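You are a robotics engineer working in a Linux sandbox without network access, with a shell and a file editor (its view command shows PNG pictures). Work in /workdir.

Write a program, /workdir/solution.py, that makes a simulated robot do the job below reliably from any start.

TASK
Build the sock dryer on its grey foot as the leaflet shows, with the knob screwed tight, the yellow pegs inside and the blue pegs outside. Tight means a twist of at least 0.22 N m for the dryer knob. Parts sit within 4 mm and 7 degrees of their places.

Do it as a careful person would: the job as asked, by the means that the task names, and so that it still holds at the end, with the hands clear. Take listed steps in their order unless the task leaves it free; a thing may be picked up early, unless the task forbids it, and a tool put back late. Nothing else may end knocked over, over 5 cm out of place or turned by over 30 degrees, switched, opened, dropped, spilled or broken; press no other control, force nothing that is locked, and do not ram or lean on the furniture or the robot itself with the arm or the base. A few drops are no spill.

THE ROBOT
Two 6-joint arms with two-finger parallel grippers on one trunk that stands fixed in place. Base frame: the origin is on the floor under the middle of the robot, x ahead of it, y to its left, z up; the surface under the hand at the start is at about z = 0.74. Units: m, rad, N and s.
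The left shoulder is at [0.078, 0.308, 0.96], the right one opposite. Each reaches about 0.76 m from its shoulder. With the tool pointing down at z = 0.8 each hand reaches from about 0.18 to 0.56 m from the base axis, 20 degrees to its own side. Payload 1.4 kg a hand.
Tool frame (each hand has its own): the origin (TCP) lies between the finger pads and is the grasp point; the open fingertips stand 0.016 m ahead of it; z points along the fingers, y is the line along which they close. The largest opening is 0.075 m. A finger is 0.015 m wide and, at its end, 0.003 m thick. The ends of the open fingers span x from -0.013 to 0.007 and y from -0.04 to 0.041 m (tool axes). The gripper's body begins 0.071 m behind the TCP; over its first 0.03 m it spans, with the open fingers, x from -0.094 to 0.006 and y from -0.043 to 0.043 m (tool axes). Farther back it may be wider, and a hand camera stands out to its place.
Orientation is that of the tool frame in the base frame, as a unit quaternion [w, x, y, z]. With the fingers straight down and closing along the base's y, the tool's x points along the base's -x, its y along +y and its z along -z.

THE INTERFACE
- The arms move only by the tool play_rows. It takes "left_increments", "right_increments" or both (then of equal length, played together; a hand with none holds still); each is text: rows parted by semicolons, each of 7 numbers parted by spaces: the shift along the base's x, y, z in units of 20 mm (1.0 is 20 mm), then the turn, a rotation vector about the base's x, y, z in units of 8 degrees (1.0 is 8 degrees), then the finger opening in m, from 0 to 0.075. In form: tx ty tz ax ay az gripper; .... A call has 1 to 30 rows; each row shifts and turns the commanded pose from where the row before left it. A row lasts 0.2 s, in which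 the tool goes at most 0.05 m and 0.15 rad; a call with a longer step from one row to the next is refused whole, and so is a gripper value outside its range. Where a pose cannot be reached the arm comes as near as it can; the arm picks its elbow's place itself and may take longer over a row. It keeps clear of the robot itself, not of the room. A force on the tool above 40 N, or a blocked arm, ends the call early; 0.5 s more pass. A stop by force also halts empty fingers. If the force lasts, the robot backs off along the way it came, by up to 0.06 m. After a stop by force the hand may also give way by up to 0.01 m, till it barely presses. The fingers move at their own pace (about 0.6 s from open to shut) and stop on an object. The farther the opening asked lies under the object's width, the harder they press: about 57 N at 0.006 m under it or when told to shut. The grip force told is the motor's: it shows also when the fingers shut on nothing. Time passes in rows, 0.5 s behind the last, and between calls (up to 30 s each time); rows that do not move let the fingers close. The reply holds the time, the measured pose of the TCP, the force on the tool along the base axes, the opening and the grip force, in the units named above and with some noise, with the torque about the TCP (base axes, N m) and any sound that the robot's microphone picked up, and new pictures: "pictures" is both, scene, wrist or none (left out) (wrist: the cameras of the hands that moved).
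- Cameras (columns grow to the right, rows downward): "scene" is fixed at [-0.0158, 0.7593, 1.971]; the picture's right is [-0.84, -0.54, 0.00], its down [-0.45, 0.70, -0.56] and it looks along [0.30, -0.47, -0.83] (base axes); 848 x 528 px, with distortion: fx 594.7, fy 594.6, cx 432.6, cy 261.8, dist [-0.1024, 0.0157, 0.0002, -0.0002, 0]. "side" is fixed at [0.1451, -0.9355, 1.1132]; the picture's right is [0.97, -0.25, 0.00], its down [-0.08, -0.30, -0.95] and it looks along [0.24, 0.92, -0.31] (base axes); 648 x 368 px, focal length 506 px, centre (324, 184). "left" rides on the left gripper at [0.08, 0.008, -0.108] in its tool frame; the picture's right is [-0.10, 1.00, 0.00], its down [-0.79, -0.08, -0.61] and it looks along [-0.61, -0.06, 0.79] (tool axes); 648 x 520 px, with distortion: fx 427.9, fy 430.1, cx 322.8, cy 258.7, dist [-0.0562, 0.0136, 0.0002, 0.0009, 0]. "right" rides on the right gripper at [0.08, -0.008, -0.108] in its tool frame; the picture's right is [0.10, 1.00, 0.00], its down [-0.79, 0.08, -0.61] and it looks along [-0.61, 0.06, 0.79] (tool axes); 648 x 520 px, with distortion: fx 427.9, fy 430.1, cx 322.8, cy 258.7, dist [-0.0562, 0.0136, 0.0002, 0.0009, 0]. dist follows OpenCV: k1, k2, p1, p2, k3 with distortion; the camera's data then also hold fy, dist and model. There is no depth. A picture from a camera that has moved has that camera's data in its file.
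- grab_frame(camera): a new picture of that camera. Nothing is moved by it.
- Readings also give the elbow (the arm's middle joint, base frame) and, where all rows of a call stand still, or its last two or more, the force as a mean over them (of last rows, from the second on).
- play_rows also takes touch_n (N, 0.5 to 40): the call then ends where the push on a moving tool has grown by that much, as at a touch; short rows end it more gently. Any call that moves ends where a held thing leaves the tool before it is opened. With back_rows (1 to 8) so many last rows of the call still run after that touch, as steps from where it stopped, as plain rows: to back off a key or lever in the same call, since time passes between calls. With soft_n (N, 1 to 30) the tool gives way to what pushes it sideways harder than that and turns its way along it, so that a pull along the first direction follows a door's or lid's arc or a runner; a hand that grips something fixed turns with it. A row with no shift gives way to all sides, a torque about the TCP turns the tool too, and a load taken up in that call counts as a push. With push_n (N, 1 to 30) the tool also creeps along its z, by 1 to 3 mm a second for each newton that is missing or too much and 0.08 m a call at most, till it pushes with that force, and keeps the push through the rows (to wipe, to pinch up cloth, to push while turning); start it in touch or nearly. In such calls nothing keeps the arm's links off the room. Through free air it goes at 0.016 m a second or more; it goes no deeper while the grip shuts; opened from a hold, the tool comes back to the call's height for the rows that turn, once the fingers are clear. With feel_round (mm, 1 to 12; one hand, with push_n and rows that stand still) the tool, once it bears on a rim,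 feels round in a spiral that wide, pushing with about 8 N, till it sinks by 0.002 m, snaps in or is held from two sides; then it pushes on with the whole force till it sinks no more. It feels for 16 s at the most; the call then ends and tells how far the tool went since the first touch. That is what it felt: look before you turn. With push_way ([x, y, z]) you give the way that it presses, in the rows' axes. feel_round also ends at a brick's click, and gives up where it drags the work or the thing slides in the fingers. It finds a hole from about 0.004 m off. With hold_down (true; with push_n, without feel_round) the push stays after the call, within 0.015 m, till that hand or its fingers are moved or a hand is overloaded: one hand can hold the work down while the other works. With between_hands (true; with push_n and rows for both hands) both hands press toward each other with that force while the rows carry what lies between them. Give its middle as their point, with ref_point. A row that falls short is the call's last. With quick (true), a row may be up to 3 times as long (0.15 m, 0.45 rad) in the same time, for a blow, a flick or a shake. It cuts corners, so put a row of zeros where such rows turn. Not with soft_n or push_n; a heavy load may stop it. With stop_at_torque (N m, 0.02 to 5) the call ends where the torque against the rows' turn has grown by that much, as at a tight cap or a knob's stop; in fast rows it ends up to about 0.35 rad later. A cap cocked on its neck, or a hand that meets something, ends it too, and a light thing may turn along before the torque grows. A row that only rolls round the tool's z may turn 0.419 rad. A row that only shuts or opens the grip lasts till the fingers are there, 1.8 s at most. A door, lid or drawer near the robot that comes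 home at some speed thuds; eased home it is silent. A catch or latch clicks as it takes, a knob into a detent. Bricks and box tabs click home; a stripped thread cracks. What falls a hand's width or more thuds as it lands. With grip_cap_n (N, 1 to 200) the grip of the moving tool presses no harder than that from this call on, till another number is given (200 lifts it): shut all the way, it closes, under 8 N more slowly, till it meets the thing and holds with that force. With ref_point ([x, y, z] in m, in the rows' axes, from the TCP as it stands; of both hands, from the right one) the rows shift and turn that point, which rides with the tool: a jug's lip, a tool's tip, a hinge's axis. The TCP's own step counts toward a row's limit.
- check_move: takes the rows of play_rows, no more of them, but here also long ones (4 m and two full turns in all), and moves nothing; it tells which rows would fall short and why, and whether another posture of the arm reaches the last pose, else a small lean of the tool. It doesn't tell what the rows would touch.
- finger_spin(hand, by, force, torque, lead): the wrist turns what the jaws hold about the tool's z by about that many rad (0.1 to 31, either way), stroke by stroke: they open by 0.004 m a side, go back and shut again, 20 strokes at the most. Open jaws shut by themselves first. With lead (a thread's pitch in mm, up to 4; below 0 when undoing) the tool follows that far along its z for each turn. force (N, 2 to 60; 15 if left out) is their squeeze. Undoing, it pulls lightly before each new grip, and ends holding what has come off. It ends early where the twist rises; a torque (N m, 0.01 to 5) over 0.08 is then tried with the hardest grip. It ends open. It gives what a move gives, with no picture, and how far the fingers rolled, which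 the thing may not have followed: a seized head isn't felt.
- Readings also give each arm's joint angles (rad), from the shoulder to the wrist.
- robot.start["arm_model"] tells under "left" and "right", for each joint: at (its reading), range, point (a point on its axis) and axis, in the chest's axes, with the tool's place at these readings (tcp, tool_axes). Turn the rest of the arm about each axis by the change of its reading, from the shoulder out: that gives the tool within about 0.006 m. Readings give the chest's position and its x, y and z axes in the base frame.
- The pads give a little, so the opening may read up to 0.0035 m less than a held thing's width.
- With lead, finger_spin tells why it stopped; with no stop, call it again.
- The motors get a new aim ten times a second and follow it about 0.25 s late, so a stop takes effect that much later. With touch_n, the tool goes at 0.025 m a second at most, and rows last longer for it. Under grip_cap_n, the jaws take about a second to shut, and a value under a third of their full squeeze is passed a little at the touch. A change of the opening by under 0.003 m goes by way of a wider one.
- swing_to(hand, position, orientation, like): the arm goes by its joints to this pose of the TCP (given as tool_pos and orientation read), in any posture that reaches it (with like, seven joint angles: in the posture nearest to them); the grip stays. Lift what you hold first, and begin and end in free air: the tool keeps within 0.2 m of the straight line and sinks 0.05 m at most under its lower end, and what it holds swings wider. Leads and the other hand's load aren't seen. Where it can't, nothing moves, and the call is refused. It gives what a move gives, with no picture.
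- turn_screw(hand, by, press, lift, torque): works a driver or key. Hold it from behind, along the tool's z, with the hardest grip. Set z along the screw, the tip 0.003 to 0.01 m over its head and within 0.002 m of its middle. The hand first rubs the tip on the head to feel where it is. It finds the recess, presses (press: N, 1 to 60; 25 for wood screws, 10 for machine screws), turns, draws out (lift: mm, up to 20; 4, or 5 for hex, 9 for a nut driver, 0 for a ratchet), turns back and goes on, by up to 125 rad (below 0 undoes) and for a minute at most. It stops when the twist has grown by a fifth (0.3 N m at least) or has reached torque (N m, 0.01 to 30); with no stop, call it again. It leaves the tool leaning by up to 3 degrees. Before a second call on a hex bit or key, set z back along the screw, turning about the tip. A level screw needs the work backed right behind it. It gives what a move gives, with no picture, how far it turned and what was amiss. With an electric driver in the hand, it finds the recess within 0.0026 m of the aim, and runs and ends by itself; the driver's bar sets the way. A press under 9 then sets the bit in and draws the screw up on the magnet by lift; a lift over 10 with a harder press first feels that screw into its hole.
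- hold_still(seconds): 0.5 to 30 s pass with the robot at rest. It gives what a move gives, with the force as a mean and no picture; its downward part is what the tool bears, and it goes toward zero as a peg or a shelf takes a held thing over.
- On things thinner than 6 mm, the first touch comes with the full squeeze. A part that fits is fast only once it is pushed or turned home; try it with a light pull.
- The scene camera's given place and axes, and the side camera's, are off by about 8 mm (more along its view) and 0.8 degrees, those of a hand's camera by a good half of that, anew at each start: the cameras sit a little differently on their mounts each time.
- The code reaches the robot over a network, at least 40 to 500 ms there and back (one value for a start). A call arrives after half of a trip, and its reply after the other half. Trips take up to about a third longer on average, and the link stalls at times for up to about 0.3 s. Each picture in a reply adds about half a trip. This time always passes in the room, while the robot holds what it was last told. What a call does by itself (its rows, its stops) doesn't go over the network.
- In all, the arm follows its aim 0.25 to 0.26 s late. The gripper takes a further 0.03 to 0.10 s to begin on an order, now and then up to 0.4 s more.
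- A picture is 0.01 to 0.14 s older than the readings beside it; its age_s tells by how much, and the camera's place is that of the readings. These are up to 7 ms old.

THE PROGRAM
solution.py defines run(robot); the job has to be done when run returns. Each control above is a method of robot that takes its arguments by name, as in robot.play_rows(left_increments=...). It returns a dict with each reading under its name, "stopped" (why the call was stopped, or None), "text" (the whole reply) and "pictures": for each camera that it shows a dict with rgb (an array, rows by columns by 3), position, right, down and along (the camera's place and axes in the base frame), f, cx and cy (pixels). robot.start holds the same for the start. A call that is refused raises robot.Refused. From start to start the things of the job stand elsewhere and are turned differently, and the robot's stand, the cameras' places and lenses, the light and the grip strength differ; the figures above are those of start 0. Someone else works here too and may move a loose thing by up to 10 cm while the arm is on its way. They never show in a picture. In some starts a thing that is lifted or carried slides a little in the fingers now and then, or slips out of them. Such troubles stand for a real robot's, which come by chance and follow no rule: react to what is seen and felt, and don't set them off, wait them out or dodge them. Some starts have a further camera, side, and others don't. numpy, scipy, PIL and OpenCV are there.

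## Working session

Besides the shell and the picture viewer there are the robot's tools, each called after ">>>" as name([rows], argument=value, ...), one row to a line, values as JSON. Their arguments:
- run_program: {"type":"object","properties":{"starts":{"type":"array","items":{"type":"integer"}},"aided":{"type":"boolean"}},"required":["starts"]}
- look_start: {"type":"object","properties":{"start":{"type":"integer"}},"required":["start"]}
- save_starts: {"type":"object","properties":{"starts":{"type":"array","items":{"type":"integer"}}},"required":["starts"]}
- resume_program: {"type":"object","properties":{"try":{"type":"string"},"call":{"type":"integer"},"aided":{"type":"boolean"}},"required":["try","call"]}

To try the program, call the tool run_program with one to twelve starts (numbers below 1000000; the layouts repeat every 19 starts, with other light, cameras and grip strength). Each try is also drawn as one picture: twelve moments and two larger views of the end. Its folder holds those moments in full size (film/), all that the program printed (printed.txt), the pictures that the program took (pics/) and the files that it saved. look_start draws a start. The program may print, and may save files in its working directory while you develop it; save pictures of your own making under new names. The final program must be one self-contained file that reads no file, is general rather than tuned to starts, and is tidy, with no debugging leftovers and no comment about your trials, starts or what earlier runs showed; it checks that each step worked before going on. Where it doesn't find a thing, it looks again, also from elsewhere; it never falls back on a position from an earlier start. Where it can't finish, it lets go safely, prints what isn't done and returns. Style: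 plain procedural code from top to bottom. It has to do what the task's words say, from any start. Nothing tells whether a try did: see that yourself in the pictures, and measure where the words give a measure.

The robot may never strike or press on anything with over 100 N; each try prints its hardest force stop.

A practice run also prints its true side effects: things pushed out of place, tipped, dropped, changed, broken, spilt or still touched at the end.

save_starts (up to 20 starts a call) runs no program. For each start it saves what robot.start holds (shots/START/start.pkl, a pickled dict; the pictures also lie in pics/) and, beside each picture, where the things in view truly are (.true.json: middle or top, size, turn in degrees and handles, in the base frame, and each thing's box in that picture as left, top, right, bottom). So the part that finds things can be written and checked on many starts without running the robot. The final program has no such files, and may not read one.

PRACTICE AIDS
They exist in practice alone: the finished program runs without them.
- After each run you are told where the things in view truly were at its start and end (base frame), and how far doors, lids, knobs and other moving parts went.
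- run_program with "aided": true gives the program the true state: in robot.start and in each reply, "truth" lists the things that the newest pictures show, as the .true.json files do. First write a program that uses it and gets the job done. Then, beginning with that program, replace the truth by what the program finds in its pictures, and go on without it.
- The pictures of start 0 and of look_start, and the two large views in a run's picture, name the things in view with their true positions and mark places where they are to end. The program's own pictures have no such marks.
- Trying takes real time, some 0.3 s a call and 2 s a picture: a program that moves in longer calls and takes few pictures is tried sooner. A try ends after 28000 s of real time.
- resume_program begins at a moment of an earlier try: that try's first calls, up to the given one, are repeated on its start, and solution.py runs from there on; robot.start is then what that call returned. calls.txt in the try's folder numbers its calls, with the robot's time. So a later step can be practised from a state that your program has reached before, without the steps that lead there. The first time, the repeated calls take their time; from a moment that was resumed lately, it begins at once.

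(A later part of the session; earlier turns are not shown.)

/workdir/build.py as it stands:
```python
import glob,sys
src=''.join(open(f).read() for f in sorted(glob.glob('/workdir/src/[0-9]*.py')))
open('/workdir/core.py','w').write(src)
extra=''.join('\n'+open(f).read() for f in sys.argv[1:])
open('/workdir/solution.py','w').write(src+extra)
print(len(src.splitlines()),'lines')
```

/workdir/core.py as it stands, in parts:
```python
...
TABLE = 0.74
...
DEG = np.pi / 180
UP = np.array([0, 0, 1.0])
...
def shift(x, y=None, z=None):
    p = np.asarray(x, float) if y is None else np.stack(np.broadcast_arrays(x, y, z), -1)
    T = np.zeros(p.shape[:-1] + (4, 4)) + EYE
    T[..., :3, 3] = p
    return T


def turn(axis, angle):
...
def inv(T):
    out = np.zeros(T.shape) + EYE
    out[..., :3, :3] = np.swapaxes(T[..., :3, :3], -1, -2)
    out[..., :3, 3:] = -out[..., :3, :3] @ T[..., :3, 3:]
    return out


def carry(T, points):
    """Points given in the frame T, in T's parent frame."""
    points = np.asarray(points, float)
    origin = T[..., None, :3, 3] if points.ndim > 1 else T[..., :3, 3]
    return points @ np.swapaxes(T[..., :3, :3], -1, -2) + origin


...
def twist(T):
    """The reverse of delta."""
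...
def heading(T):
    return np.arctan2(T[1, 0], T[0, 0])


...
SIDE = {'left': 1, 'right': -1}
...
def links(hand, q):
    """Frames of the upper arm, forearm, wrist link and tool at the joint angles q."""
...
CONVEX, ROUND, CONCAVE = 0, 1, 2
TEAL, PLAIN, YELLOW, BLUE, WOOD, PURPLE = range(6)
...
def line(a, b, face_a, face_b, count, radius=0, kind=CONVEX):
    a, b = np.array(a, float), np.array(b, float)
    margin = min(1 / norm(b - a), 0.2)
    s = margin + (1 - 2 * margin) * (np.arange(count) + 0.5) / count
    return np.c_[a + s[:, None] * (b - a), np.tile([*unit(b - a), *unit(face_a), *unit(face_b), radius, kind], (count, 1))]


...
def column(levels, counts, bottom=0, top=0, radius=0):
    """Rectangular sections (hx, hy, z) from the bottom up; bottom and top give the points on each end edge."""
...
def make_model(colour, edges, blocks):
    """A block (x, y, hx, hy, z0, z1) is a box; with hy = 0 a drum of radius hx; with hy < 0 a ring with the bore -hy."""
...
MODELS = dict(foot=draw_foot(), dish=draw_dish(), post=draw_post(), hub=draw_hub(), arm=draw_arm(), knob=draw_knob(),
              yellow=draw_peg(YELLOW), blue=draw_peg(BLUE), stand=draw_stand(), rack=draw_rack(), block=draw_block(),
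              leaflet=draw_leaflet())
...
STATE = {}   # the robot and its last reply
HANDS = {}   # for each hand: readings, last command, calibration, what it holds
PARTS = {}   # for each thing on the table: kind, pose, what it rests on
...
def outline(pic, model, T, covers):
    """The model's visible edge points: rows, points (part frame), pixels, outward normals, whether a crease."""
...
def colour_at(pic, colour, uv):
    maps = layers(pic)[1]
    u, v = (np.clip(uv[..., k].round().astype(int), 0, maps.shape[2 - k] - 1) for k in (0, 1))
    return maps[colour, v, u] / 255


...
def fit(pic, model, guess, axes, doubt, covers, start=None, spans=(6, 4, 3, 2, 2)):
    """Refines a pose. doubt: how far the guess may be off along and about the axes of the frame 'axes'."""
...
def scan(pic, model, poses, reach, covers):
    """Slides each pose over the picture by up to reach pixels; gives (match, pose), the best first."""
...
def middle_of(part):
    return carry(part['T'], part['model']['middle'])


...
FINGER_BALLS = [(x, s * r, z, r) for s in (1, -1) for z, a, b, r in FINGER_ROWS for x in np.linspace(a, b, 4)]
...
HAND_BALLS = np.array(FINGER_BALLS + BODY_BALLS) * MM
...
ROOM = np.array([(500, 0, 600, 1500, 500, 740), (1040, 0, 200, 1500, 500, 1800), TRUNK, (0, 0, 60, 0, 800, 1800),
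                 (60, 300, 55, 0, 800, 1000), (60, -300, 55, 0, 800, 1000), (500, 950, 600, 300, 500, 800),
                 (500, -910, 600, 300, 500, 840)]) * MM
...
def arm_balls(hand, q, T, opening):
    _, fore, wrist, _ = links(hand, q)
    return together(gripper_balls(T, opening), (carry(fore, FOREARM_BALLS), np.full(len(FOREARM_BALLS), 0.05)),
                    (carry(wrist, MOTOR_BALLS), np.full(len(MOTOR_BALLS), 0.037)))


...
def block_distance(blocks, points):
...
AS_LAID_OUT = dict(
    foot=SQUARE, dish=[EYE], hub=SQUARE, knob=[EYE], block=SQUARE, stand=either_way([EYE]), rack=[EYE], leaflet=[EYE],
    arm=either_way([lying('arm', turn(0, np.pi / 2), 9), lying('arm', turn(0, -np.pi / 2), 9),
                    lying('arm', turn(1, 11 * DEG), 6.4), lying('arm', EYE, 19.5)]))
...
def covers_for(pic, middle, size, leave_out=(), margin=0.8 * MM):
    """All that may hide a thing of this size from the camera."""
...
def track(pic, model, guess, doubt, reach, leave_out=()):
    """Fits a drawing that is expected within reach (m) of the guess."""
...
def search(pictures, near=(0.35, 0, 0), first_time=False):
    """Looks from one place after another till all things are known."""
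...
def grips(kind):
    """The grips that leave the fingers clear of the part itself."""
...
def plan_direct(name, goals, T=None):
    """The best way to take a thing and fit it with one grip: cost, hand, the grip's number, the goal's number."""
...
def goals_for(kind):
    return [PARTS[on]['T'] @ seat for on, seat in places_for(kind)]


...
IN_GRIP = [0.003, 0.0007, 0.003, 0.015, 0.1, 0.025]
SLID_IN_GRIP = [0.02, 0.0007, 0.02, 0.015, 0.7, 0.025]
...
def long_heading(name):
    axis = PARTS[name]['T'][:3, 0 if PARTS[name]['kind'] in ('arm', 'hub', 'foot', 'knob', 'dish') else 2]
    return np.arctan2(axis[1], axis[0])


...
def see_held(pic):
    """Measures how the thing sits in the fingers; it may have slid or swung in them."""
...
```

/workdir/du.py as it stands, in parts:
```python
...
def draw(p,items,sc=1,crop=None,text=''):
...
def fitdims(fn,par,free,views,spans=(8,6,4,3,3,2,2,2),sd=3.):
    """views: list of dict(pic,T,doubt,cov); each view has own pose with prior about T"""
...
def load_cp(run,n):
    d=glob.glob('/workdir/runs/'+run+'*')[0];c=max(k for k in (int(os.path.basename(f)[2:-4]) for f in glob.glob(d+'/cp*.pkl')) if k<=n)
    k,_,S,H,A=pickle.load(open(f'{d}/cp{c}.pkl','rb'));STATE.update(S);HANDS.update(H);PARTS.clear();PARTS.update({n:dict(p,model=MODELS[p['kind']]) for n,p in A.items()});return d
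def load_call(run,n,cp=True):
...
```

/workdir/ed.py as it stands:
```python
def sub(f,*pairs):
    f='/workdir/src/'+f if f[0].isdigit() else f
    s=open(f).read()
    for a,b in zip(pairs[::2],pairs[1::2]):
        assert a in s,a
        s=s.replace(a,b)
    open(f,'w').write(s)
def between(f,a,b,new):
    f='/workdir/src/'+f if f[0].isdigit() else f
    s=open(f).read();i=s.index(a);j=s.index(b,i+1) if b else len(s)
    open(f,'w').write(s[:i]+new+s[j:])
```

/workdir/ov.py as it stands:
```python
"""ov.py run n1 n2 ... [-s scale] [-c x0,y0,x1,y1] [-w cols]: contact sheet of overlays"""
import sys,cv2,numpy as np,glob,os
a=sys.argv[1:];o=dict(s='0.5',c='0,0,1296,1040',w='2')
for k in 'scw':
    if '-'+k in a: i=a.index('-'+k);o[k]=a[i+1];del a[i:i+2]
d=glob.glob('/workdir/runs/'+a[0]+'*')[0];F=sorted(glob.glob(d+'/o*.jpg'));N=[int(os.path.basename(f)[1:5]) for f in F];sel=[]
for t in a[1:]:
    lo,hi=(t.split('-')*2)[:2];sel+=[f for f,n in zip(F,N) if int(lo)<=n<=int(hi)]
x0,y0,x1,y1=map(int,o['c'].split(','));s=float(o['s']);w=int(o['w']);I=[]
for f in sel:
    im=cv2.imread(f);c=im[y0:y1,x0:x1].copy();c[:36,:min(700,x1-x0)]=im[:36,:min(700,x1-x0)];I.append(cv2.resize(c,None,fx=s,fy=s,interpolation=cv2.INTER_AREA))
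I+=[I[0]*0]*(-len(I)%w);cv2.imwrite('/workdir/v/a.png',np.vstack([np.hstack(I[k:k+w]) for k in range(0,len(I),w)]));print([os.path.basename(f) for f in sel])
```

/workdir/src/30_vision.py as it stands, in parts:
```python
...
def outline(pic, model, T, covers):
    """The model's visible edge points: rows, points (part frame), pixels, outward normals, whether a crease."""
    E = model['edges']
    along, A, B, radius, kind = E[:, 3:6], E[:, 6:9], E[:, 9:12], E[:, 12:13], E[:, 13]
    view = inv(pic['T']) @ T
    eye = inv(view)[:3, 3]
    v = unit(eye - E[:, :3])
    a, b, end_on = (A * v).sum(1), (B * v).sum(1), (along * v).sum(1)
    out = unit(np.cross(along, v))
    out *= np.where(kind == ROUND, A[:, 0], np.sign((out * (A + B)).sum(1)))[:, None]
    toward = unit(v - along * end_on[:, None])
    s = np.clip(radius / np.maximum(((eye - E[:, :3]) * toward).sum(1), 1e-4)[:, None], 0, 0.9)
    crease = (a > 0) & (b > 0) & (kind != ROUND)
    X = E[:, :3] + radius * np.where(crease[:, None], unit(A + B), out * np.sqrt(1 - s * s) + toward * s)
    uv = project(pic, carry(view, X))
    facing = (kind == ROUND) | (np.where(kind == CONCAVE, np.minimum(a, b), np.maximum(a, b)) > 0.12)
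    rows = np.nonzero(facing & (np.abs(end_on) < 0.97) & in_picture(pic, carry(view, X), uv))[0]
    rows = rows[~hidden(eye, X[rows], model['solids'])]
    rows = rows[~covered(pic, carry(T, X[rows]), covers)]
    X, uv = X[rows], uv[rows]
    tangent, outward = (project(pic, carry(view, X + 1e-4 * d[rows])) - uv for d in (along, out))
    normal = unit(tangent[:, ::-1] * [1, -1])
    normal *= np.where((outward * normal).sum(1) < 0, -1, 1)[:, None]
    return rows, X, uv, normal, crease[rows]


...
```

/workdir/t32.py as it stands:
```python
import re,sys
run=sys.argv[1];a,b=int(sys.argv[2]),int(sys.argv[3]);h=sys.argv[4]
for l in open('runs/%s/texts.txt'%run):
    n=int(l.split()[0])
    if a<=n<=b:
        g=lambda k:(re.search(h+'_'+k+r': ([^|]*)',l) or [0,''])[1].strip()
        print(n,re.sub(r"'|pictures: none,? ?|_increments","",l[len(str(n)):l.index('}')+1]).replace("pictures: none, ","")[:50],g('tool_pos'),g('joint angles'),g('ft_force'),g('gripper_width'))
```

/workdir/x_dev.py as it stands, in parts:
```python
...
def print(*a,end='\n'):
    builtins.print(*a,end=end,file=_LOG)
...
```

View /workdir/v/a.png

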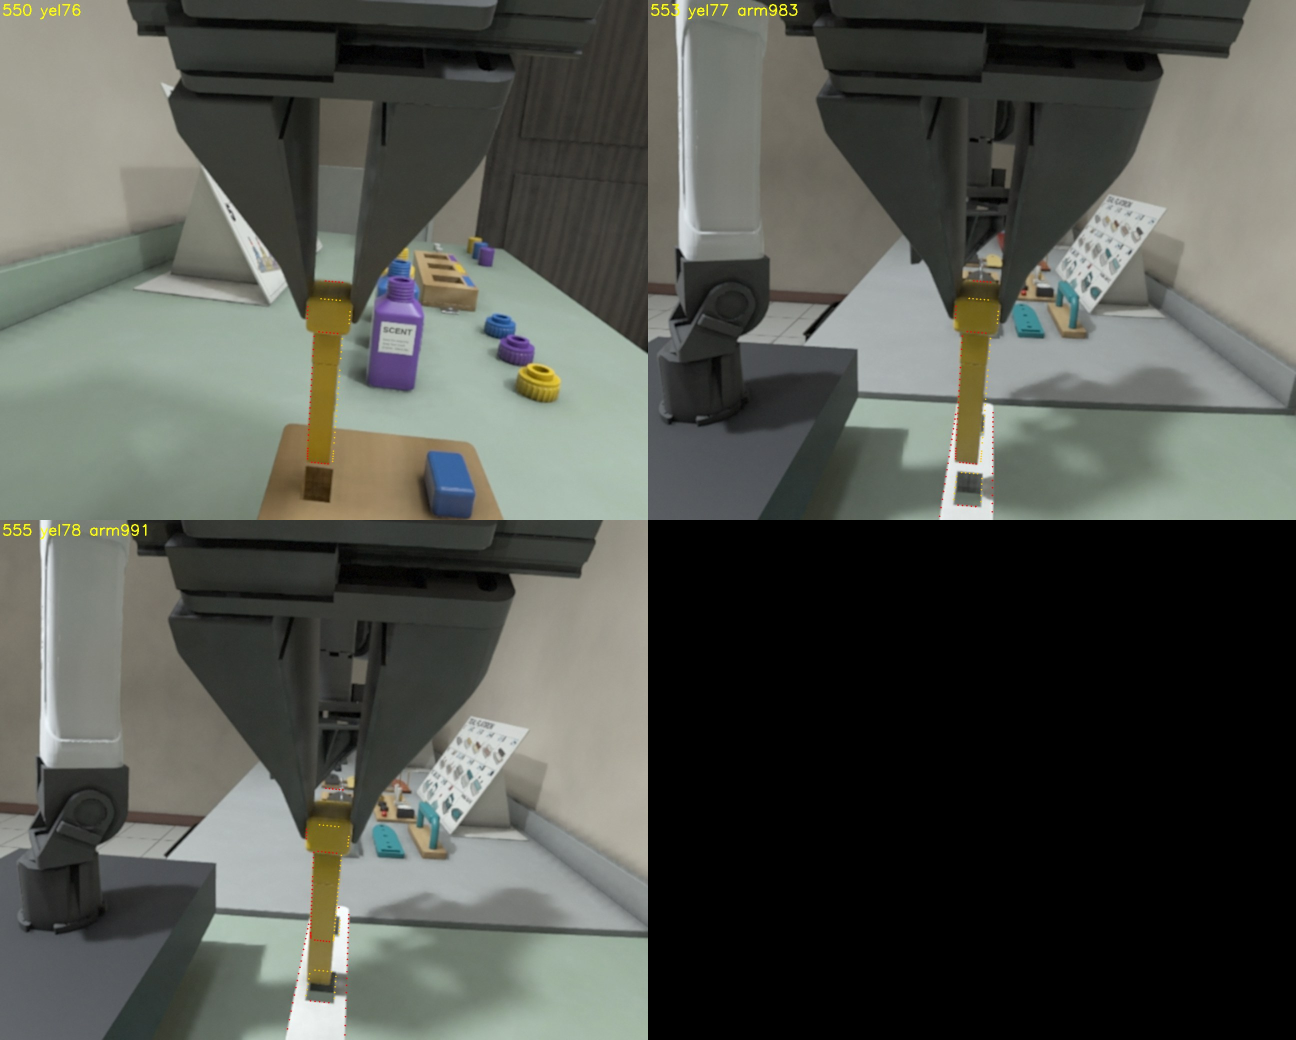

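```bash
cd /workdir && python t32.py 018_start45 93 106 left; python t32.py 018_start44 15 27 right; ls runs/018_start45/o03*.jpg | tr '\n' ' ' | sed 's/runs.018_start45.//g'; python ov.py 018_start45 313-345 -s 0.33 -w 4
```

```text
93  grab_frame {camera: left}    
94  play_rows {left: 1} [0.2841, 0.014, 0.8194] [0.78, 0.471, 0.0, 1.909, 0.719, 1.56, 1.531] [0.0, 0.0, -0.7] 0.0278
95  play_rows {left: 21} [0.5327, 0.384, 0.9633] [-0.164, 0.459, 0.0, 1.377, 0.742, 1.618, 0.058] [-3.5, -1.3, -1.3] 0.0278
96  grab_frame {camera: left}    
97  play_rows {left: 5} [0.5432, 0.3874, 0.9375] [-0.169, 0.513, 0.0, 1.401, 0.667, 1.613, 0.051] [-0.9, 0.0, 1.0] 0.0278
98  play_rows {left: 3} [0.5457, 0.3888, 0.9345] [-0.171, 0.529, 0.0, 1.386, 0.67, 1.614, 0.051] [-1.9, -1.2, -0.9] 0.0278
99  play_rows {left: 2} [0.5463, 0.3854, 0.9347] [-0.164, 0.527, 0.0, 1.388, 0.668, 1.616, 0.056] [1.1, 0.9, -0.3] 0.0278
100  play_rows {left: 5} [0.5479, 0.3848, 0.9156] [-0.164, 0.564, 0.0, 1.401, 0.641, 1.607, 0.047] [-0.9, -0.3, 0.0] 0.0278
101  play_rows {left: 1} [0.5477, 0.3854, 0.9159] [-0.166, 0.562, 0.0, 1.401, 0.641, 1.607, 0.047] [1.7, -0.3, 0.7] 0.0278
102  play_rows {left: 1} [0.5477, 0.3854, 0.9158] [-0.166, 0.562, 0.0, 1.401, 0.641, 1.607, 0.047] [1.6, 0.5, -0.4] 0.0278
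103  play_rows {left: 6} [0.5248, 0.3778, 0.9486] [-0.157, 0.471, 0.0, 1.4, 0.757, 1.607, 0.047] [-1.2, 0.0, -2.0] 0.0278
104  play_rows {left: 4} [0.5313, 0.3846, 0.9582] [-0.166, 0.457, 0.0, 1.398, 0.726, 1.62, 0.052] [2.3, 0.3, 0.2] 0.0278
105  grab_frame {camera: left}    
106  play_rows {left: 5} [0.5448, 0.3898, 0.9387] [-0.171, 0.517, 0.0, 1.393, 0.667, 1.62, 0.058] [-6.7, -1.3, -2.0] 0.0278
15  grab_frame {camera: right}    
16  play_rows {right: 1} [0.2393, -0.2189, 0.9607] [0.201, -0.279, 0.0, 2.142, 1.281, 1.569, 1.415] [0.8, -0.6, 0.5] 0.0519
17  play_rows {right: 26} [0.2556, 0.0299, 0.8079] [1.098, 0.707, 0.0, 1.566, 0.848, 1.597, -0.464] [-0.7, -2.5, -0.7] 0.0519
18  grab_frame {camera: right}    
19  play_rows {left: 13} [0.2556, 0.0303, 0.8079] [1.098, 0.707, 0.0, 1.566, 0.848, 1.597, -0.464] [-0.5, -2.8, -0.1] 0.0519
20  play_rows {right: 8} [0.2509, 0.0282, 0.803] [1.141, 0.66, 0.0, 1.672, 0.791, 1.587, -0.899] [0.4, 2.1, -0.9] 0.0519
21  grab_frame {camera: right}    
22  play_rows {right: 5} [0.2508, 0.0281, 0.803] [1.141, 0.658, 0.0, 1.672, 0.791, 1.587, -0.899] [0.7, 2.5, -1.4] 0.0519
23  play_rows {right: 8} [0.2508, 0.0281, 0.803] [1.143, 0.658, 0.0, 1.672, 0.791, 1.587, -0.899] [0.6, 2.0, -1.4] 0.0519
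24  play_rows {right: 1} [0.2508, 0.0281, 0.803] [1.143, 0.658, 0.0, 1.672, 0.791, 1.587, -0.899] [0.8, 2.3, -0.8] 0.0519
25  play_rows {right: 1} [0.2507, 0.0281, 0.8031] [1.143, 0.658, 0.0, 1.674, 0.791, 1.587, -0.899] [1.4, 2.5, 0.4] 0.0519
26  play_rows {right: 6} [0.2534, 0.0272, 0.8495] [1.134, 0.583, 0.0, 1.595, 0.944, 1.587, -0.909] [-0.5, -1.3, -1.3] 0.0519
27  play_rows {right: 25} [0.2366, -0.4578, 0.9715] [-0.679, 0.026, 0.0, 1.833, 1.278, 1.623, -0.073] [2.1, -0.1, 1.1] 0.0519
o0300.jpg o0309.jpg o0313.jpg o0316.jpg o0319.jpg o0321.jpg o0323.jpg o0325.jpg o0328.jpg o0331.jpg o0333.jpg o0335.jpg o0337.jpg o0339.jpg o0341.jpg o0343.jpg o0345.jpg o0347.jpg o0349.jpg o0351.jpg o0353.jpg o0355.jpg o0357.jpg o0359.jpg o0361.jpg o0363.jpg o0365.jpg o0367.jpg o0369.jpg o0374.jpg o0388.jpg o0391.jpg o0399.jpg ['o0313.jpg', 'o0316.jpg', 'o0319.jpg', 'o0321.jpg', 'o0323.jpg', 'o0325.jpg', 'o0328.jpg', 'o0331.jpg', 'o0333.jpg', 'o0335.jpg', 'o0337.jpg', 'o0339.jpg', 'o0341.jpg', 'o0343.jpg', 'o0345.jpg']
```

View /workdir/v/a.png

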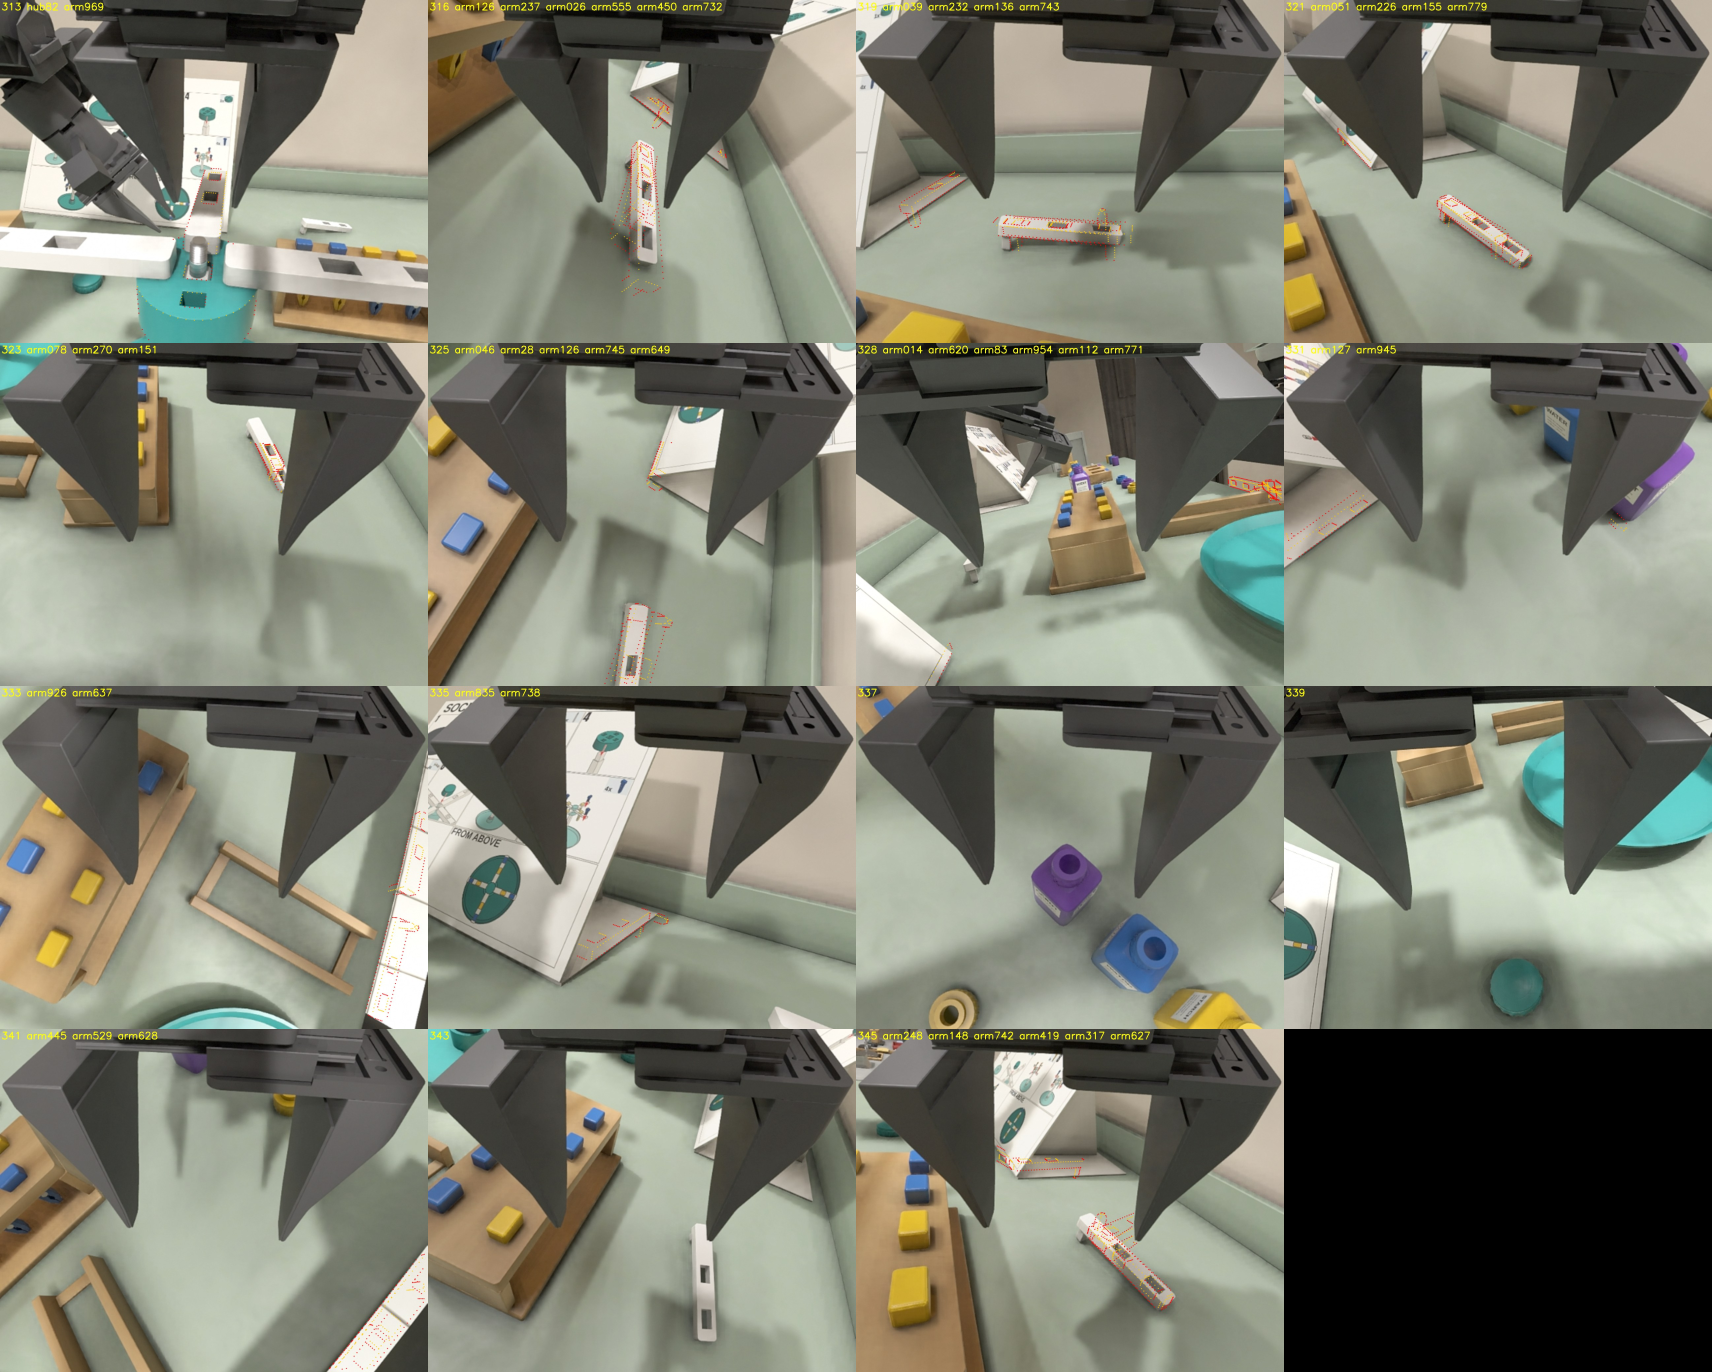

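```bash
cd /workdir && sed -n 98,101p runs/018_start45/calls.txt | cut -c1-420; cat > t33.py <<'E'
from du import *
d=load_cp('018_start45',313)
P=PARTS['arm1'];print(middle_of(P)*1000,P['T'][:3,:3])
for n in (316,319,321,323,343,345):
    pic=load_call('018_start45',n,False)
    best=None
    for r in AS_LAID_OUT['arm']:
        T=shift([*middle_of(P)[:2],TABLE])@turn(2,long_heading('arm1'))@r
        f=track(pic,P['model'],T,[.02,.02,.02,.05,.05,.1],.03,['arm1'])
        if best is None or f['score']>best['score']: best=f
    T=best['T'];print(n,'%.2f %.2f'%(best['score'],best['match']),carry(T,P['model']['middle'])*1000,'pitch %.1f roll %.1f'%(np.arcsin(T[2,0])/DEG,np.arcsin(T[2,1])/DEG),'head %.1f'%(heading(T)/DEG),pic['T'][:3,3]*1000)
print(len(STATE['sightings']),[ (h,sum(s['hand']==h for s in STATE['sightings'])) for h in SIDE])
E
python t33.py; grep -i "arm" runs/018_start45/*.txt -l; ls runs/018_start45 | grep -v "^o0\|^cp"
```

```text
98 182.6 s play_rows
99 183.7 s play_rows
100 185.4 s play_rows
101 186.3 s play_rows
[ 645.15 -201.01  759.45] [[-0.01  1.    0.  ]
 [-1.   -0.01  0.  ]
 [ 0.   -0.    1.  ]]
316 0.57 0.59 [ 661.78 -198.54  746.45] pitch 0.4 roll 0.3 head -84.2 [ 576.49 -369.51  891.02]
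319 0.94 0.96 [ 659.71 -198.77  750.07] pitch -10.4 roll -0.0 head -77.2 [ 447.3  -259.92  892.99]
321 0.71 0.72 [ 661.17 -200.48  748.58] pitch -0.3 roll -0.4 head -86.9 [ 483.   -358.82  939.81]
323 1.00 1.00 [ 661.   -197.    748.41] pitch -9.5 roll 0.2 head -77.0 [ 507.75 -433.75 1016.84]
343 0.99 0.99 [ 661.6  -196.15  748.44] pitch -10.8 roll 0.7 head -76.0 [ 568.54 -329.66  994.38]
345 0.63 0.64 [ 659.66 -201.47  751.73] pitch -0.5 roll -1.4 head -87.6 [ 500.04 -339.07  914.86]
55 [('left', 32), ('right', 23)]
runs/018_start45/log.txt
calls.txt
film
film.png
log.txt
pics
printed.txt
solution.py
texts.txt
```

```bash
cd /workdir && cat > t34.py <<'E'
from du import *
load_cp('018_start44',15)
import glob
# all replies that speak of the robot's body, and the closest approach to it without such a stop
near=[]
for f in sorted(glob.glob('runs/01[3-8]*/texts.txt')):
    for l in open(f):
        if 'tool_pos' not in l: continue
        for h in SIDE:
            if h+'_increments' not in l[:120]: continue
            q=np.delete(eval(re.search(h+r'_joint angles: (\[[^\]]*\])',l)[1]),2);w=float(re.search(h+r'_gripper_width: ([\d.\-]*)',l)[1])
            c,r=arm_balls(h,q,links(h,q)[3],w);g=np.array([block_distance(ROOM[k:k+1],c)-r for k in (2,3,4,5)]);b,k=np.unravel_index(g.argmin(),g.shape)
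            if "robot's body" in l or 'itself' in l: print('BODY',f[5:16],l[:4],h,'%.1f'%(g.min()*1000),b,k,(c[k]*1000).round(),r[k])
            else: near.append((round(g.min()*1000,1),f[5:16],l[:4],int(b),int(k),(c[k]*1000).round().tolist()))
for x in sorted(near)[:40:3]: print(x)
print(len(FINGER_BALLS),len(HAND_BALLS))
E
python t34.py
```

```text
BODY 018_start44 22 p right 8.0 0 28 [182.  76. 857.] 0.0125
BODY 018_start44 23 p right 7.2 0 28 [182.  76. 857.] 0.0125
(np.float64(-15.1), '013_start24', '579 ', 1, 64, [60.0, -7.0, 1322.0])
(np.float64(1.4), '018_start5/', '23 p', 0, 82, [149.0, -75.0, 888.0])
(np.float64(2.8), '015_start43', '22 p', 0, 82, [150.0, -75.0, 890.0])
(np.float64(4.2), '015_start43', '23 p', 0, 82, [154.0, -75.0, 891.0])
(np.float64(6.4), '018_start45', '49 p', 0, 79, [183.0, -137.0, 864.0])
(np.float64(6.9), '018_start44', '25 p', 0, 28, [181.0, 75.0, 856.0])
(np.float64(7.6), '013_start24', '572 ', 1, 64, [82.0, -10.0, 1311.0])
(np.float64(9.3), '018_start46', '45 p', 0, 64, [186.0, -20.0, 837.0])
(np.float64(10.5), '018_start46', '46 p', 0, 64, [185.0, -20.0, 873.0])
(np.float64(12.2), '015_start42', '22 p', 0, 82, [195.0, 147.0, 879.0])
(np.float64(12.7), '013_start24', '21 p', 0, 82, [187.0, -62.0, 890.0])
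(np.float64(13.6), '013_start24', '20 p', 0, 82, [187.0, -61.0, 891.0])
(np.float64(14.0), '013_start24', '616 ', 1, 64, [89.0, 3.0, 1258.0])
(np.float64(14.2), '018_start4/', '54 p', 0, 64, [191.0, -131.0, 837.0])
64 85
```

```bash
cd /workdir && for r in 018_start45 018_start46 018_start47; do echo $r; grep -B2 -A4 "lead 0.06" runs/$r/log.txt | cut -c1-150; done; grep -h "check knob" runs/018_start4[567]/log.txt | cut -c1-100
```

```text
018_start45
  stroke 108 0.23 [-2.2  0.2  1.4] 0.0379
  [548 stopped: stopped in row 3 (left hand): the torque grew by the amount asked; the commanded pose is now the measured one]
  lead 0.06 5.6 0.28 [0.24, 0.16, 0.27] [-0.5, -1.3, 5.3]
  lead 0.08 8.3 0.26 [0.27, 0.12, 0.25] [-0.3, -2.5, 5.0]
  lead 0.10 11.8 0.36 [0.25, 0.06, 0.34] [0.2, -3.0, 3.9]
  lead 0.12 16.1 0.40 [0.2, 0.05, 0.39] [-1.2, -2.1, 3.1]
  lead 0.14 21.2 0.44 [0.22, -0.01, 0.43] [-0.8, -3.0, 4.0]
018_start46
  stroke 108 0.22 [-0.   3.2  1. ] 0.0376
  [457 stopped: stopped in row 3 (left hand): the torque grew by the amount asked; the commanded pose is now the measured one]
  lead 0.06 11.8 0.24 [0.08, 0.04, 0.25] [-2.1, 2.1, 1.8]
  lead 0.08 14.0 0.32 [0.06, 0.03, 0.31] [0.4, -1.4, 2.8]
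  lead 0.10 16.9 0.39 [0.0, 0.07, 0.38] [-0.4, -2.1, 3.5]
  lead 0.12 20.5 0.41 [0.01, 0.05, 0.39] [-0.6, -2.8, 2.7]
  lead 0.14 25.1 0.42 [-0.01, 0.09, 0.41] [-0.5, -2.3, 1.2]
018_start47
  stroke 108 0.29 [-0.5 -1.1  1.7] 0.0378
  [426 stopped: stopped in row 3 (left hand): the torque grew by the amount asked; the commanded pose is now the measured one]
  lead 0.06 3.6 0.08 [0.18, 0.07, 0.08] [-1.3, 1.1, 3.6]
  lead 0.08 7.0 0.32 [0.04, 0.05, 0.32] [-0.6, 0.6, 2.6]
  lead 0.10 10.0 0.42 [0.06, 0.02, 0.41] [-0.4, -2.0, 4.3]
  lead 0.12 14.3 0.39 [0.05, 0.05, 0.39] [-0.5, -1.3, 4.0]
  lead 0.14 19.1 0.43 [0.1, 0.0, 0.42] [-0.5, -2.1, 2.7]
    check knob 94 82 [-0.2  0.3  7.2 -0.2  0.2 -0. ]
    check knob 96 88 [-0.2  0.1  7.1 -0.6  0.3  0. ]
    check knob 100 85 [ 0.   0.1  1.4 -0.   0.1 -0. ]
    check knob 95 55 [ 0.  -0.1  6.8  0.3 -0.1 -0. ]
    check knob 95 72 [ 0.  -0.3  6.7 -0.  -0.4 -0. ]
    check knob 95 76 [ 0.1  0.1  1.3 -0.2 -0.1  0. ]
    check knob 93 84 [ 0.4 -0.1  7.2 -0.2  0.3 -0. ]
    check knob 92 82 [ 0.1 -0.1  7.5 -0.1 -0.2 -0. ]
    check knob 95 82 [ 0.1  0.2  1.1  0.   0.1 -0. ]
```

```bash
cd /workdir && for r in 018_start45 018_start46 018_start47; do echo $r; grep -A9 "lead 0.14" runs/$r/log.txt | cut -c1-130 | head -7;  grep "stroke" runs/$r/log.txt | tail -5 | cut -c1-22 | tr '\n' ' '; done; grep -h "knob" runs/018_start45/printed.txt | head -3
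```

```text
018_start45
  lead 0.14 21.2 0.44 [0.22, -0.01, 0.43] [-0.8, -3.0, 4.0]
  lead 0.16 27.2 0.57 [0.21, 0.04, 0.56] [-1.3, -2.3, 4.3]
  stroke 33 0.57 [ 0.5 -1.8  2.2] 0.0372
    check knob 100 85 [ 0.   0.1  1.4 -0.   0.1 -0. ]
  dryer 70 [-1.9  1.5  0.6  0.7  0.2 -1. ]
== step yellow 1 call 561 pics 119 cpu 204
take yellow7 right 1.0
  stroke 109 0.08 [-2.   stroke 109 0.06 [-2.   stroke 109 0.07 [-1.   stroke 108 0.23 [-2.   stroke 33 0.57 [ 0.5 018_start46
  lead 0.14 25.1 0.42 [-0.01, 0.09, 0.41] [-0.5, -2.3, 1.2]
  lead 0.16 31.0 0.55 [0.04, 0.02, 0.53] [-0.1, -3.6, 1.9]
  stroke 37 0.55 [-1.1  0.3  2.1] 0.0368
    check knob 95 76 [ 0.1  0.1  1.3 -0.2 -0.1  0. ]
  dryer 73 [-1.4 -0.6  2.1 -0.1  0.3 -1.7]
== step yellow 1 call 470 pics 91 cpu 99
take yellow0 right 1.0
  stroke 109 0.10 [-0.   stroke 109 0.09 [-0.   stroke 109 0.11 [1.1   stroke 108 0.22 [-0.   stroke 37 0.55 [-1.1 018_start47
  lead 0.14 19.1 0.43 [0.1, 0.0, 0.42] [-0.5, -2.1, 2.7]
  lead 0.16 25.2 0.62 [0.07, 0.03, 0.61] [-1.1, -1.2, 5.3]
  stroke 31 0.62 [ 1.3 -0.1  2.7] 0.0373
    check knob 95 82 [ 0.1  0.2  1.1  0.   0.1 -0. ]
  dryer 78 [-2.3 -0.3  1.1 -0.   0.3 -2.1]
== step yellow 1 call 439 pics 87 cpu 149
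take yellow0 right 1.0
  stroke 109 0.07 [-0.   stroke 109 0.11 [-0.   stroke 109 0.10 [-0.   stroke 108 0.29 [-0.   stroke 31 0.62 [ 1.3 
```

```bash
cd /workdir && cat > t35.py <<'E'
from du import *
def spill(pic,model,T,covers):
    rows,_,uv,normal,crease=outline(pic,model,T,covers)
    return (colour_at(pic,model['colour'],uv+4*normal)*~crease).sum()
load_cp('018_start47',538)
g=grips('yellow')['pose'][1017]
H=HANDS['right'];H.update(holds='yellow7',grasp=inv(g),held_width=.0126);PARTS['yellow7'].update(state='held',on=None)
for n in (550,553,555):
    pic=load_call('018_start47',n,False)
    name,pad='yellow7',pic['tool']@shift(UP*.008);model,guess=PARTS[name]['model'],pic['tool']@H['grasp']
    covers = covers_for(pic, carry(guess, model['middle']), model['size'], [name], 0)
    for swings, reach, doubt in (([0], 8, IN_GRIP), (np.arange(-45, 46, 5), 50, SLID_IN_GRIP)):
        starts = scan(pic, model, [pad @ turn(1, swing * DEG) @ inv(pad) @ guess for swing in swings], reach, covers)
        for m,start in starts[:4]:
            f=fit(pic, model, guess, pad, doubt, covers, start, (8, 6, 4, 3, 2, 2))
            print(n,reach,'scan %.2f sc %.2f m %.2f cnt %.0f shown %d spill %.1f'%(m,f['score'],f['match'],f['count'],f['shown'],spill(pic,model,f['T'],covers)),twist(inv(pad)@f['T']@inv(guess)@pad)*[1e3,1e3,1e3,57,57,57])
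    if n<555: see_held(pic)
    if n==553:
        im=draw(pic,[(model,PARTS[name]['T'],covers)],4,(150,460));rows([im,draw(pic,[(model,PARTS[name]['T'],covers)][:0],4)[1000:1920,1150:1450]])
E
python t35.py; python - <<'E'
import json,glob,numpy as np
for s in range(19):
    T={}
    for f in glob.glob(f'/workdir/shots/{s}/pics/*.true.json'):
        for t in json.load(open(f))['things']:
            if 'peg' in t['name']: T[tuple(t['centre'])]=t
    c=np.mean(list(T),0);a=np.radians(next(iter(T.values()))['yaw']);R=np.array([[np.cos(a),np.sin(a)],[-np.sin(a),np.cos(a)]])
    print(''.join(t['name'][0] for _,t in sorted(((tuple((R@(np.array(k)-c)[:2]*1000/23).round()[::-1]),t) for k,t in T.items()),key=lambda x:x[0])),end=' ')
E
```

```text
550 8 scan 0.89 sc 0.77 m 0.77 cnt 43 shown 78 spill 6.0 [-1.16 -0.04  0.35 -0.03  0.33  0.  ]
550 50 scan 0.89 sc 0.78 m 0.78 cnt 43 shown 77 spill 6.0 [-1.26 -0.03  0.5  -0.03  0.42  0.  ]
550 50 scan 0.79 sc 0.77 m 0.77 cnt 44 shown 78 spill 6.0 [ 0.36 -0.14 -1.17 -0.06 -1.32  0.07]
550 50 scan 0.76 sc 0.55 m 0.55 cnt 28 shown 70 spill 12.0 [  6.54   0.36   1.1   -0.6  -33.51   0.7 ]
550 50 scan 0.75 sc 0.83 m 0.83 cnt 43 shown 71 spill 12.0 [-4.6   0.29  8.09 -0.43 -7.29  0.88]
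553 8 scan 0.78 sc 0.58 m 0.76 cnt 43 shown 78 spill 6.0 [ 0.01 -0.05 -0.22 -0.01  0.06 -0.01]
553 50 scan 0.78 sc 0.58 m 0.76 cnt 43 shown 78 spill 6.0 [ 0.27 -0.07 -0.7   0.   -0.14 -0.03]
553 50 scan 0.74 sc 0.66 m 0.71 cnt 40 shown 78 spill 11.5 [  1.12   0.21  -1.98  -0.24 -13.25   0.44]
553 50 scan 0.74 sc 0.68 m 0.73 cnt 41 shown 78 spill 12.0 [  1.8    0.12  -0.87  -0.52 -18.23   0.8 ]
553 50 scan 0.73 sc 0.69 m 0.73 cnt 41 shown 78 spill 12.0 [  1.74   0.13  -0.75  -0.53 -18.34   0.81]
555 8 scan 0.80 sc 0.65 m 0.71 cnt 40 shown 77 spill 6.0 [-0.04 -0.    0.22 -0.01  0.5  -0.02]
555 50 scan 0.80 sc 0.67 m 0.76 cnt 43 shown 78 spill 6.0 [ 1.1  -0.06 -1.97  0.02 -0.44 -0.09]
555 50 scan 0.75 sc 0.66 m 0.72 cnt 39 shown 76 spill 9.3 [ -0.6    0.34   1.52  -0.38 -14.93   0.72]
555 50 scan 0.74 sc 0.71 m 0.78 cnt 44 shown 78 spill 10.7 [  1.4    0.23  -1.78  -0.52 -19.75   0.78]
555 50 scan 0.73 sc 0.68 m 0.74 cnt 40 shown 76 spill 9.3 [ -0.6    0.33   1.53  -0.39 -14.96   0.72]
yybbbbyy yybbbbyy yybbbbyy yybbbbyy yybbbbyy yybbbbyy yybbbbyy yybbbbyy yybbbbyy yybbbbyy yybbbbyy yybbbbyy yybbbbyy yybbbbyy yybbbbyy yybbbbyy yybbbbyy yybbbbyy yybbbbyy 
```

View /workdir/v/a.png

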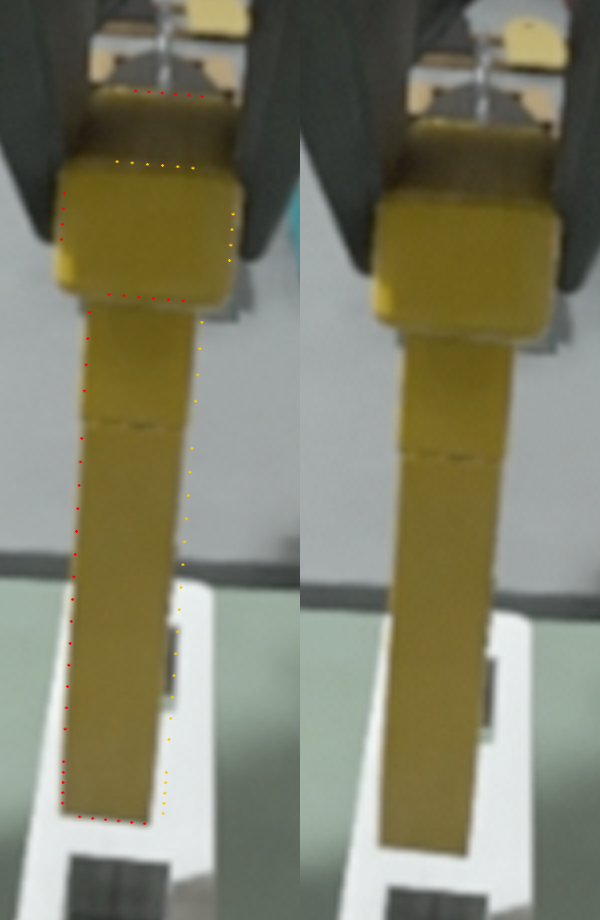

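```bash
cd /workdir && cat > t36.py <<'E'
from du import *
import glob
V=[]
for run in ('018_start45','018_start46','018_start47'):
    d='runs/'+run;L={int(l.split()[0]):l for l in open(d+'/texts.txt')};log=open(d+'/log.txt').read()
    for m in re.finditer(r'== step (yellow|blue) \d call (\d+).*\ntake (\w+) (\w+)',log):
        kind,c,name,h=m[1],int(m[2]),m[3],m[4];load_cp(run,c)
        _,h2,k,_=plan_direct(name,goals_for(kind))
        G=[n for n in sorted(L) if n>c and 'grab_frame' in L[n] and h in L[n][:50]][1:4]
        if h2!=h: continue
        g=grips(kind)['pose'][k];H=HANDS[h];H.update(holds=name,grasp=inv(g),held_width=.0126);PARTS[name].update(state='held',on=None)
        for n in G[:2]:
            pic=load_call(run,n,False);pad=pic['tool']@shift(UP*.008);model,guess=PARTS[name]['model'],pic['tool']@H['grasp']
            covers=covers_for(pic,carry(guess,model['middle']),model['size'],[name],0)
            f=fit(pic,model,guess,pad,IN_GRIP,covers,scan(pic,model,[guess],8,covers)[0][1],(8,6,4,3,2,2))
            V.append(dict(pic={a:b for a,b in pic.items()},T=f['T'],guess=guess,doubt=IN_GRIP,cov=covers,axes=pad,kind=kind,edge=abs(g[1,1])>.9,m=f['match'],tag=run[-2:]+':%d'%n))
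        print(run[-2:],name,k,'edge' if V[-1]['edge'] else 'wide','%.2f %.2f'%(V[-2]['m'],V[-1]['m']),end=' | ')
pickle.dump(V,open('v/pegs.pkl','wb'))
E=[v for v in V if v['edge']][::3][:8]
rows([draw(v['pic'],[(MODELS[v['kind']],v['T'],v['cov'])],3.5,(95,380),v['tag']) for v in E])
E
python t36.py
```

```text
45 yellow7 11 wide 0.87 0.91 | 45 yellow6 1015 edge 0.85 0.84 | 45 yellow1 303 wide 0.93 0.96 | 45 yellow0 1017 edge 0.84 0.85 | 45 blue2 11 wide 0.95 0.93 | 45 blue3 1015 edge 0.87 0.87 | 45 blue4 1017 edge 0.86 0.85 | 45 blue5 1017 edge 0.88 0.81 | 46 yellow0 155 wide 0.90 0.97 | 46 yellow6 1015 edge 0.80 0.82 | 46 yellow1 447 wide 0.95 0.97 | 46 yellow7 1017 edge 0.84 0.76 | 46 blue2 155 wide 0.91 0.84 | 46 blue3 1015 edge 0.88 0.88 | 46 blue5 451 wide 0.86 0.92 | 46 blue4 1089 edge 0.80 0.88 | 47 yellow0 155 wide 0.95 0.86 | 47 yellow6 1015 edge 0.77 0.83 | 47 yellow1 447 wide 0.90 0.92 | 47 yellow7 1017 edge 0.77 0.80 | 
```

View /workdir/v/a.png

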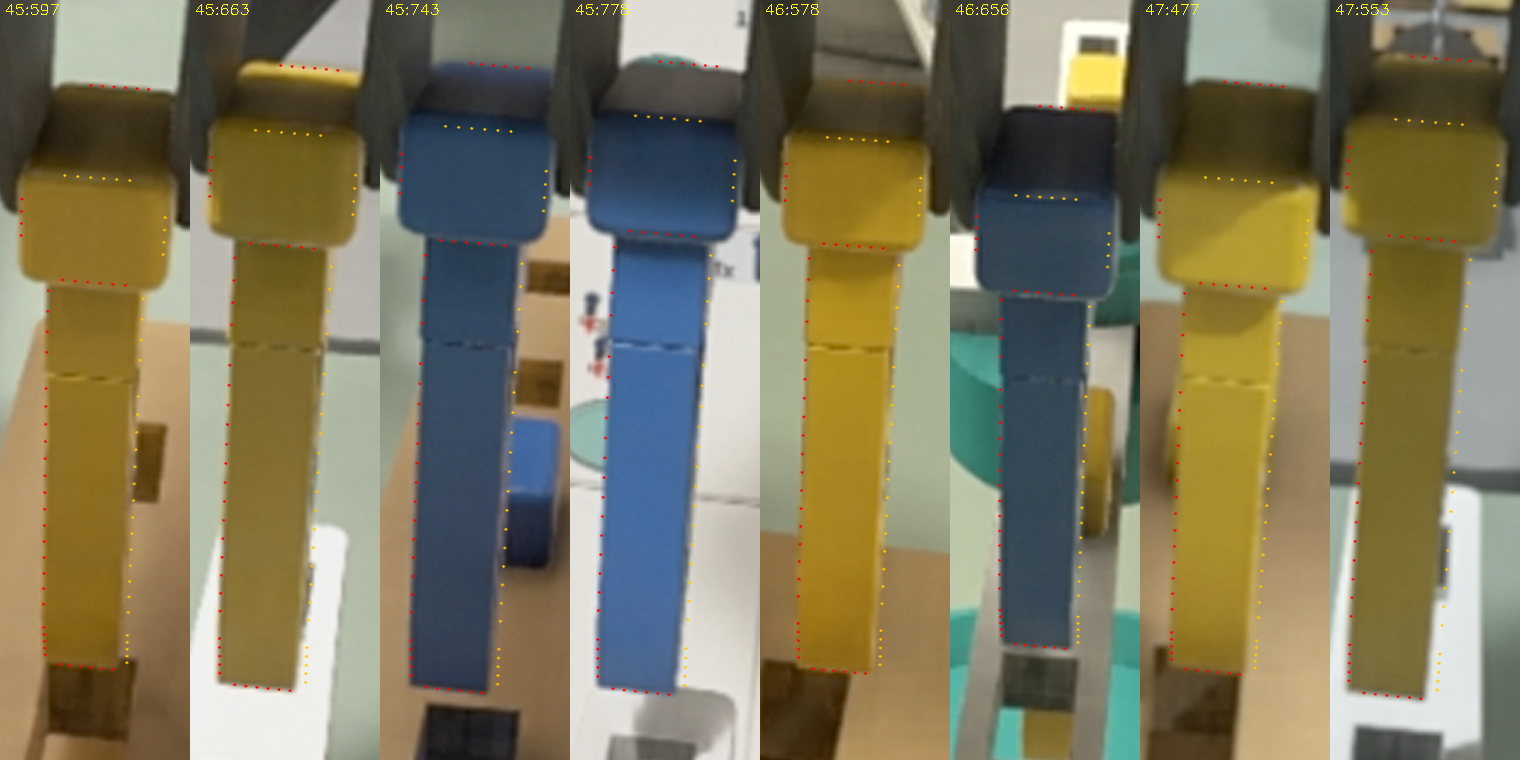

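```bash
cd /workdir && python - <<'E'
from ed import *
sub('src/30_vision.py',"np.where(kind == CONCAVE, np.minimum(a, b), np.maximum(a, b)) > 0.12)","np.where(kind == CONCAVE, np.minimum(a, b) - 0.12, np.maximum(a, b)) > 0)")
E
python build.py x_dev.py; cat > t37.py <<'E'
from du import *
load_cp('018_start47',538)
V=pickle.load(open('v/pegs.pkl','rb'))
def peg(colour,t0,t1,t2,w0,w1,w2,z1,z2,z3,hx,hy,hz):
    edges=[column([(hx,hy,0),(hx,hy,hz)],(4,),6,6,2.5),column([(w2,t2,z3),(w1,t1,z2),(w0,t0,z1),(w0,t0,0)],(5,14,4),bottom=6)]
    edges+=[line([-4.8,s*t0,z1],[4.8,s*t0,z1],[0,s,0],-UP,6) for s in (1,-1)]
    return make_model(colour,edges,[(0, 0, 10.3, 6.2, 0.8, 11.2), (0, 0, 7.5, 4., -14, 1), (0, 0, 5.6, 4., -43, -14),(0, 0, 2.8, 4., -52, -43)])
par=dict(t0=4.5,t1=4.5,t2=4.5,w0=7.75,w1=5.65,w2=2.9,z1=-11,z2=-43.3,z3=-52,hx=11,hy=7,hz=12)
for kind,col in(('yellow',YELLOW),('blue',BLUE)):
    W=[dict(v,T=v['guess']@np.eye(4) if 0 else v['T']) for v in V if v['kind']==kind]
    fitdims(lambda **k:peg(col,**k),par,['t0','t1','t2','w0','w1','w2','z2','z3','hx','hy'],W,spans=(5,4,3,3,2,2,2))
E
python t37.py
```

```text
2480 lines
{'t0': 4.2, 't1': 3.83, 't2': 3.93, 'w0': 7.7, 'w1': 5.6, 'w2': 2.9, 'z1': -11.0, 'z2': -43.33, 'z3': -51.58, 'hx': 11.23, 'hy': 6.86, 'hz': 12.0} sd [0.05 0.06 0.07 0.05 0.09 0.14 0.66 0.36 0.16 0.06] res 0.30 24
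{'t0': 4.15, 't1': 3.84, 't2': 3.96, 'w0': 7.66, 'w1': 5.54, 'w2': 2.88, 'z1': -11.0, 'z2': -42.87, 'z3': -51.08, 'hx': 11.28, 'hy': 6.89, 'hz': 12.0} sd [0.05 0.07 0.08 0.08 0.13 0.2  0.9  0.43 0.16 0.07] res 0.32 16
```

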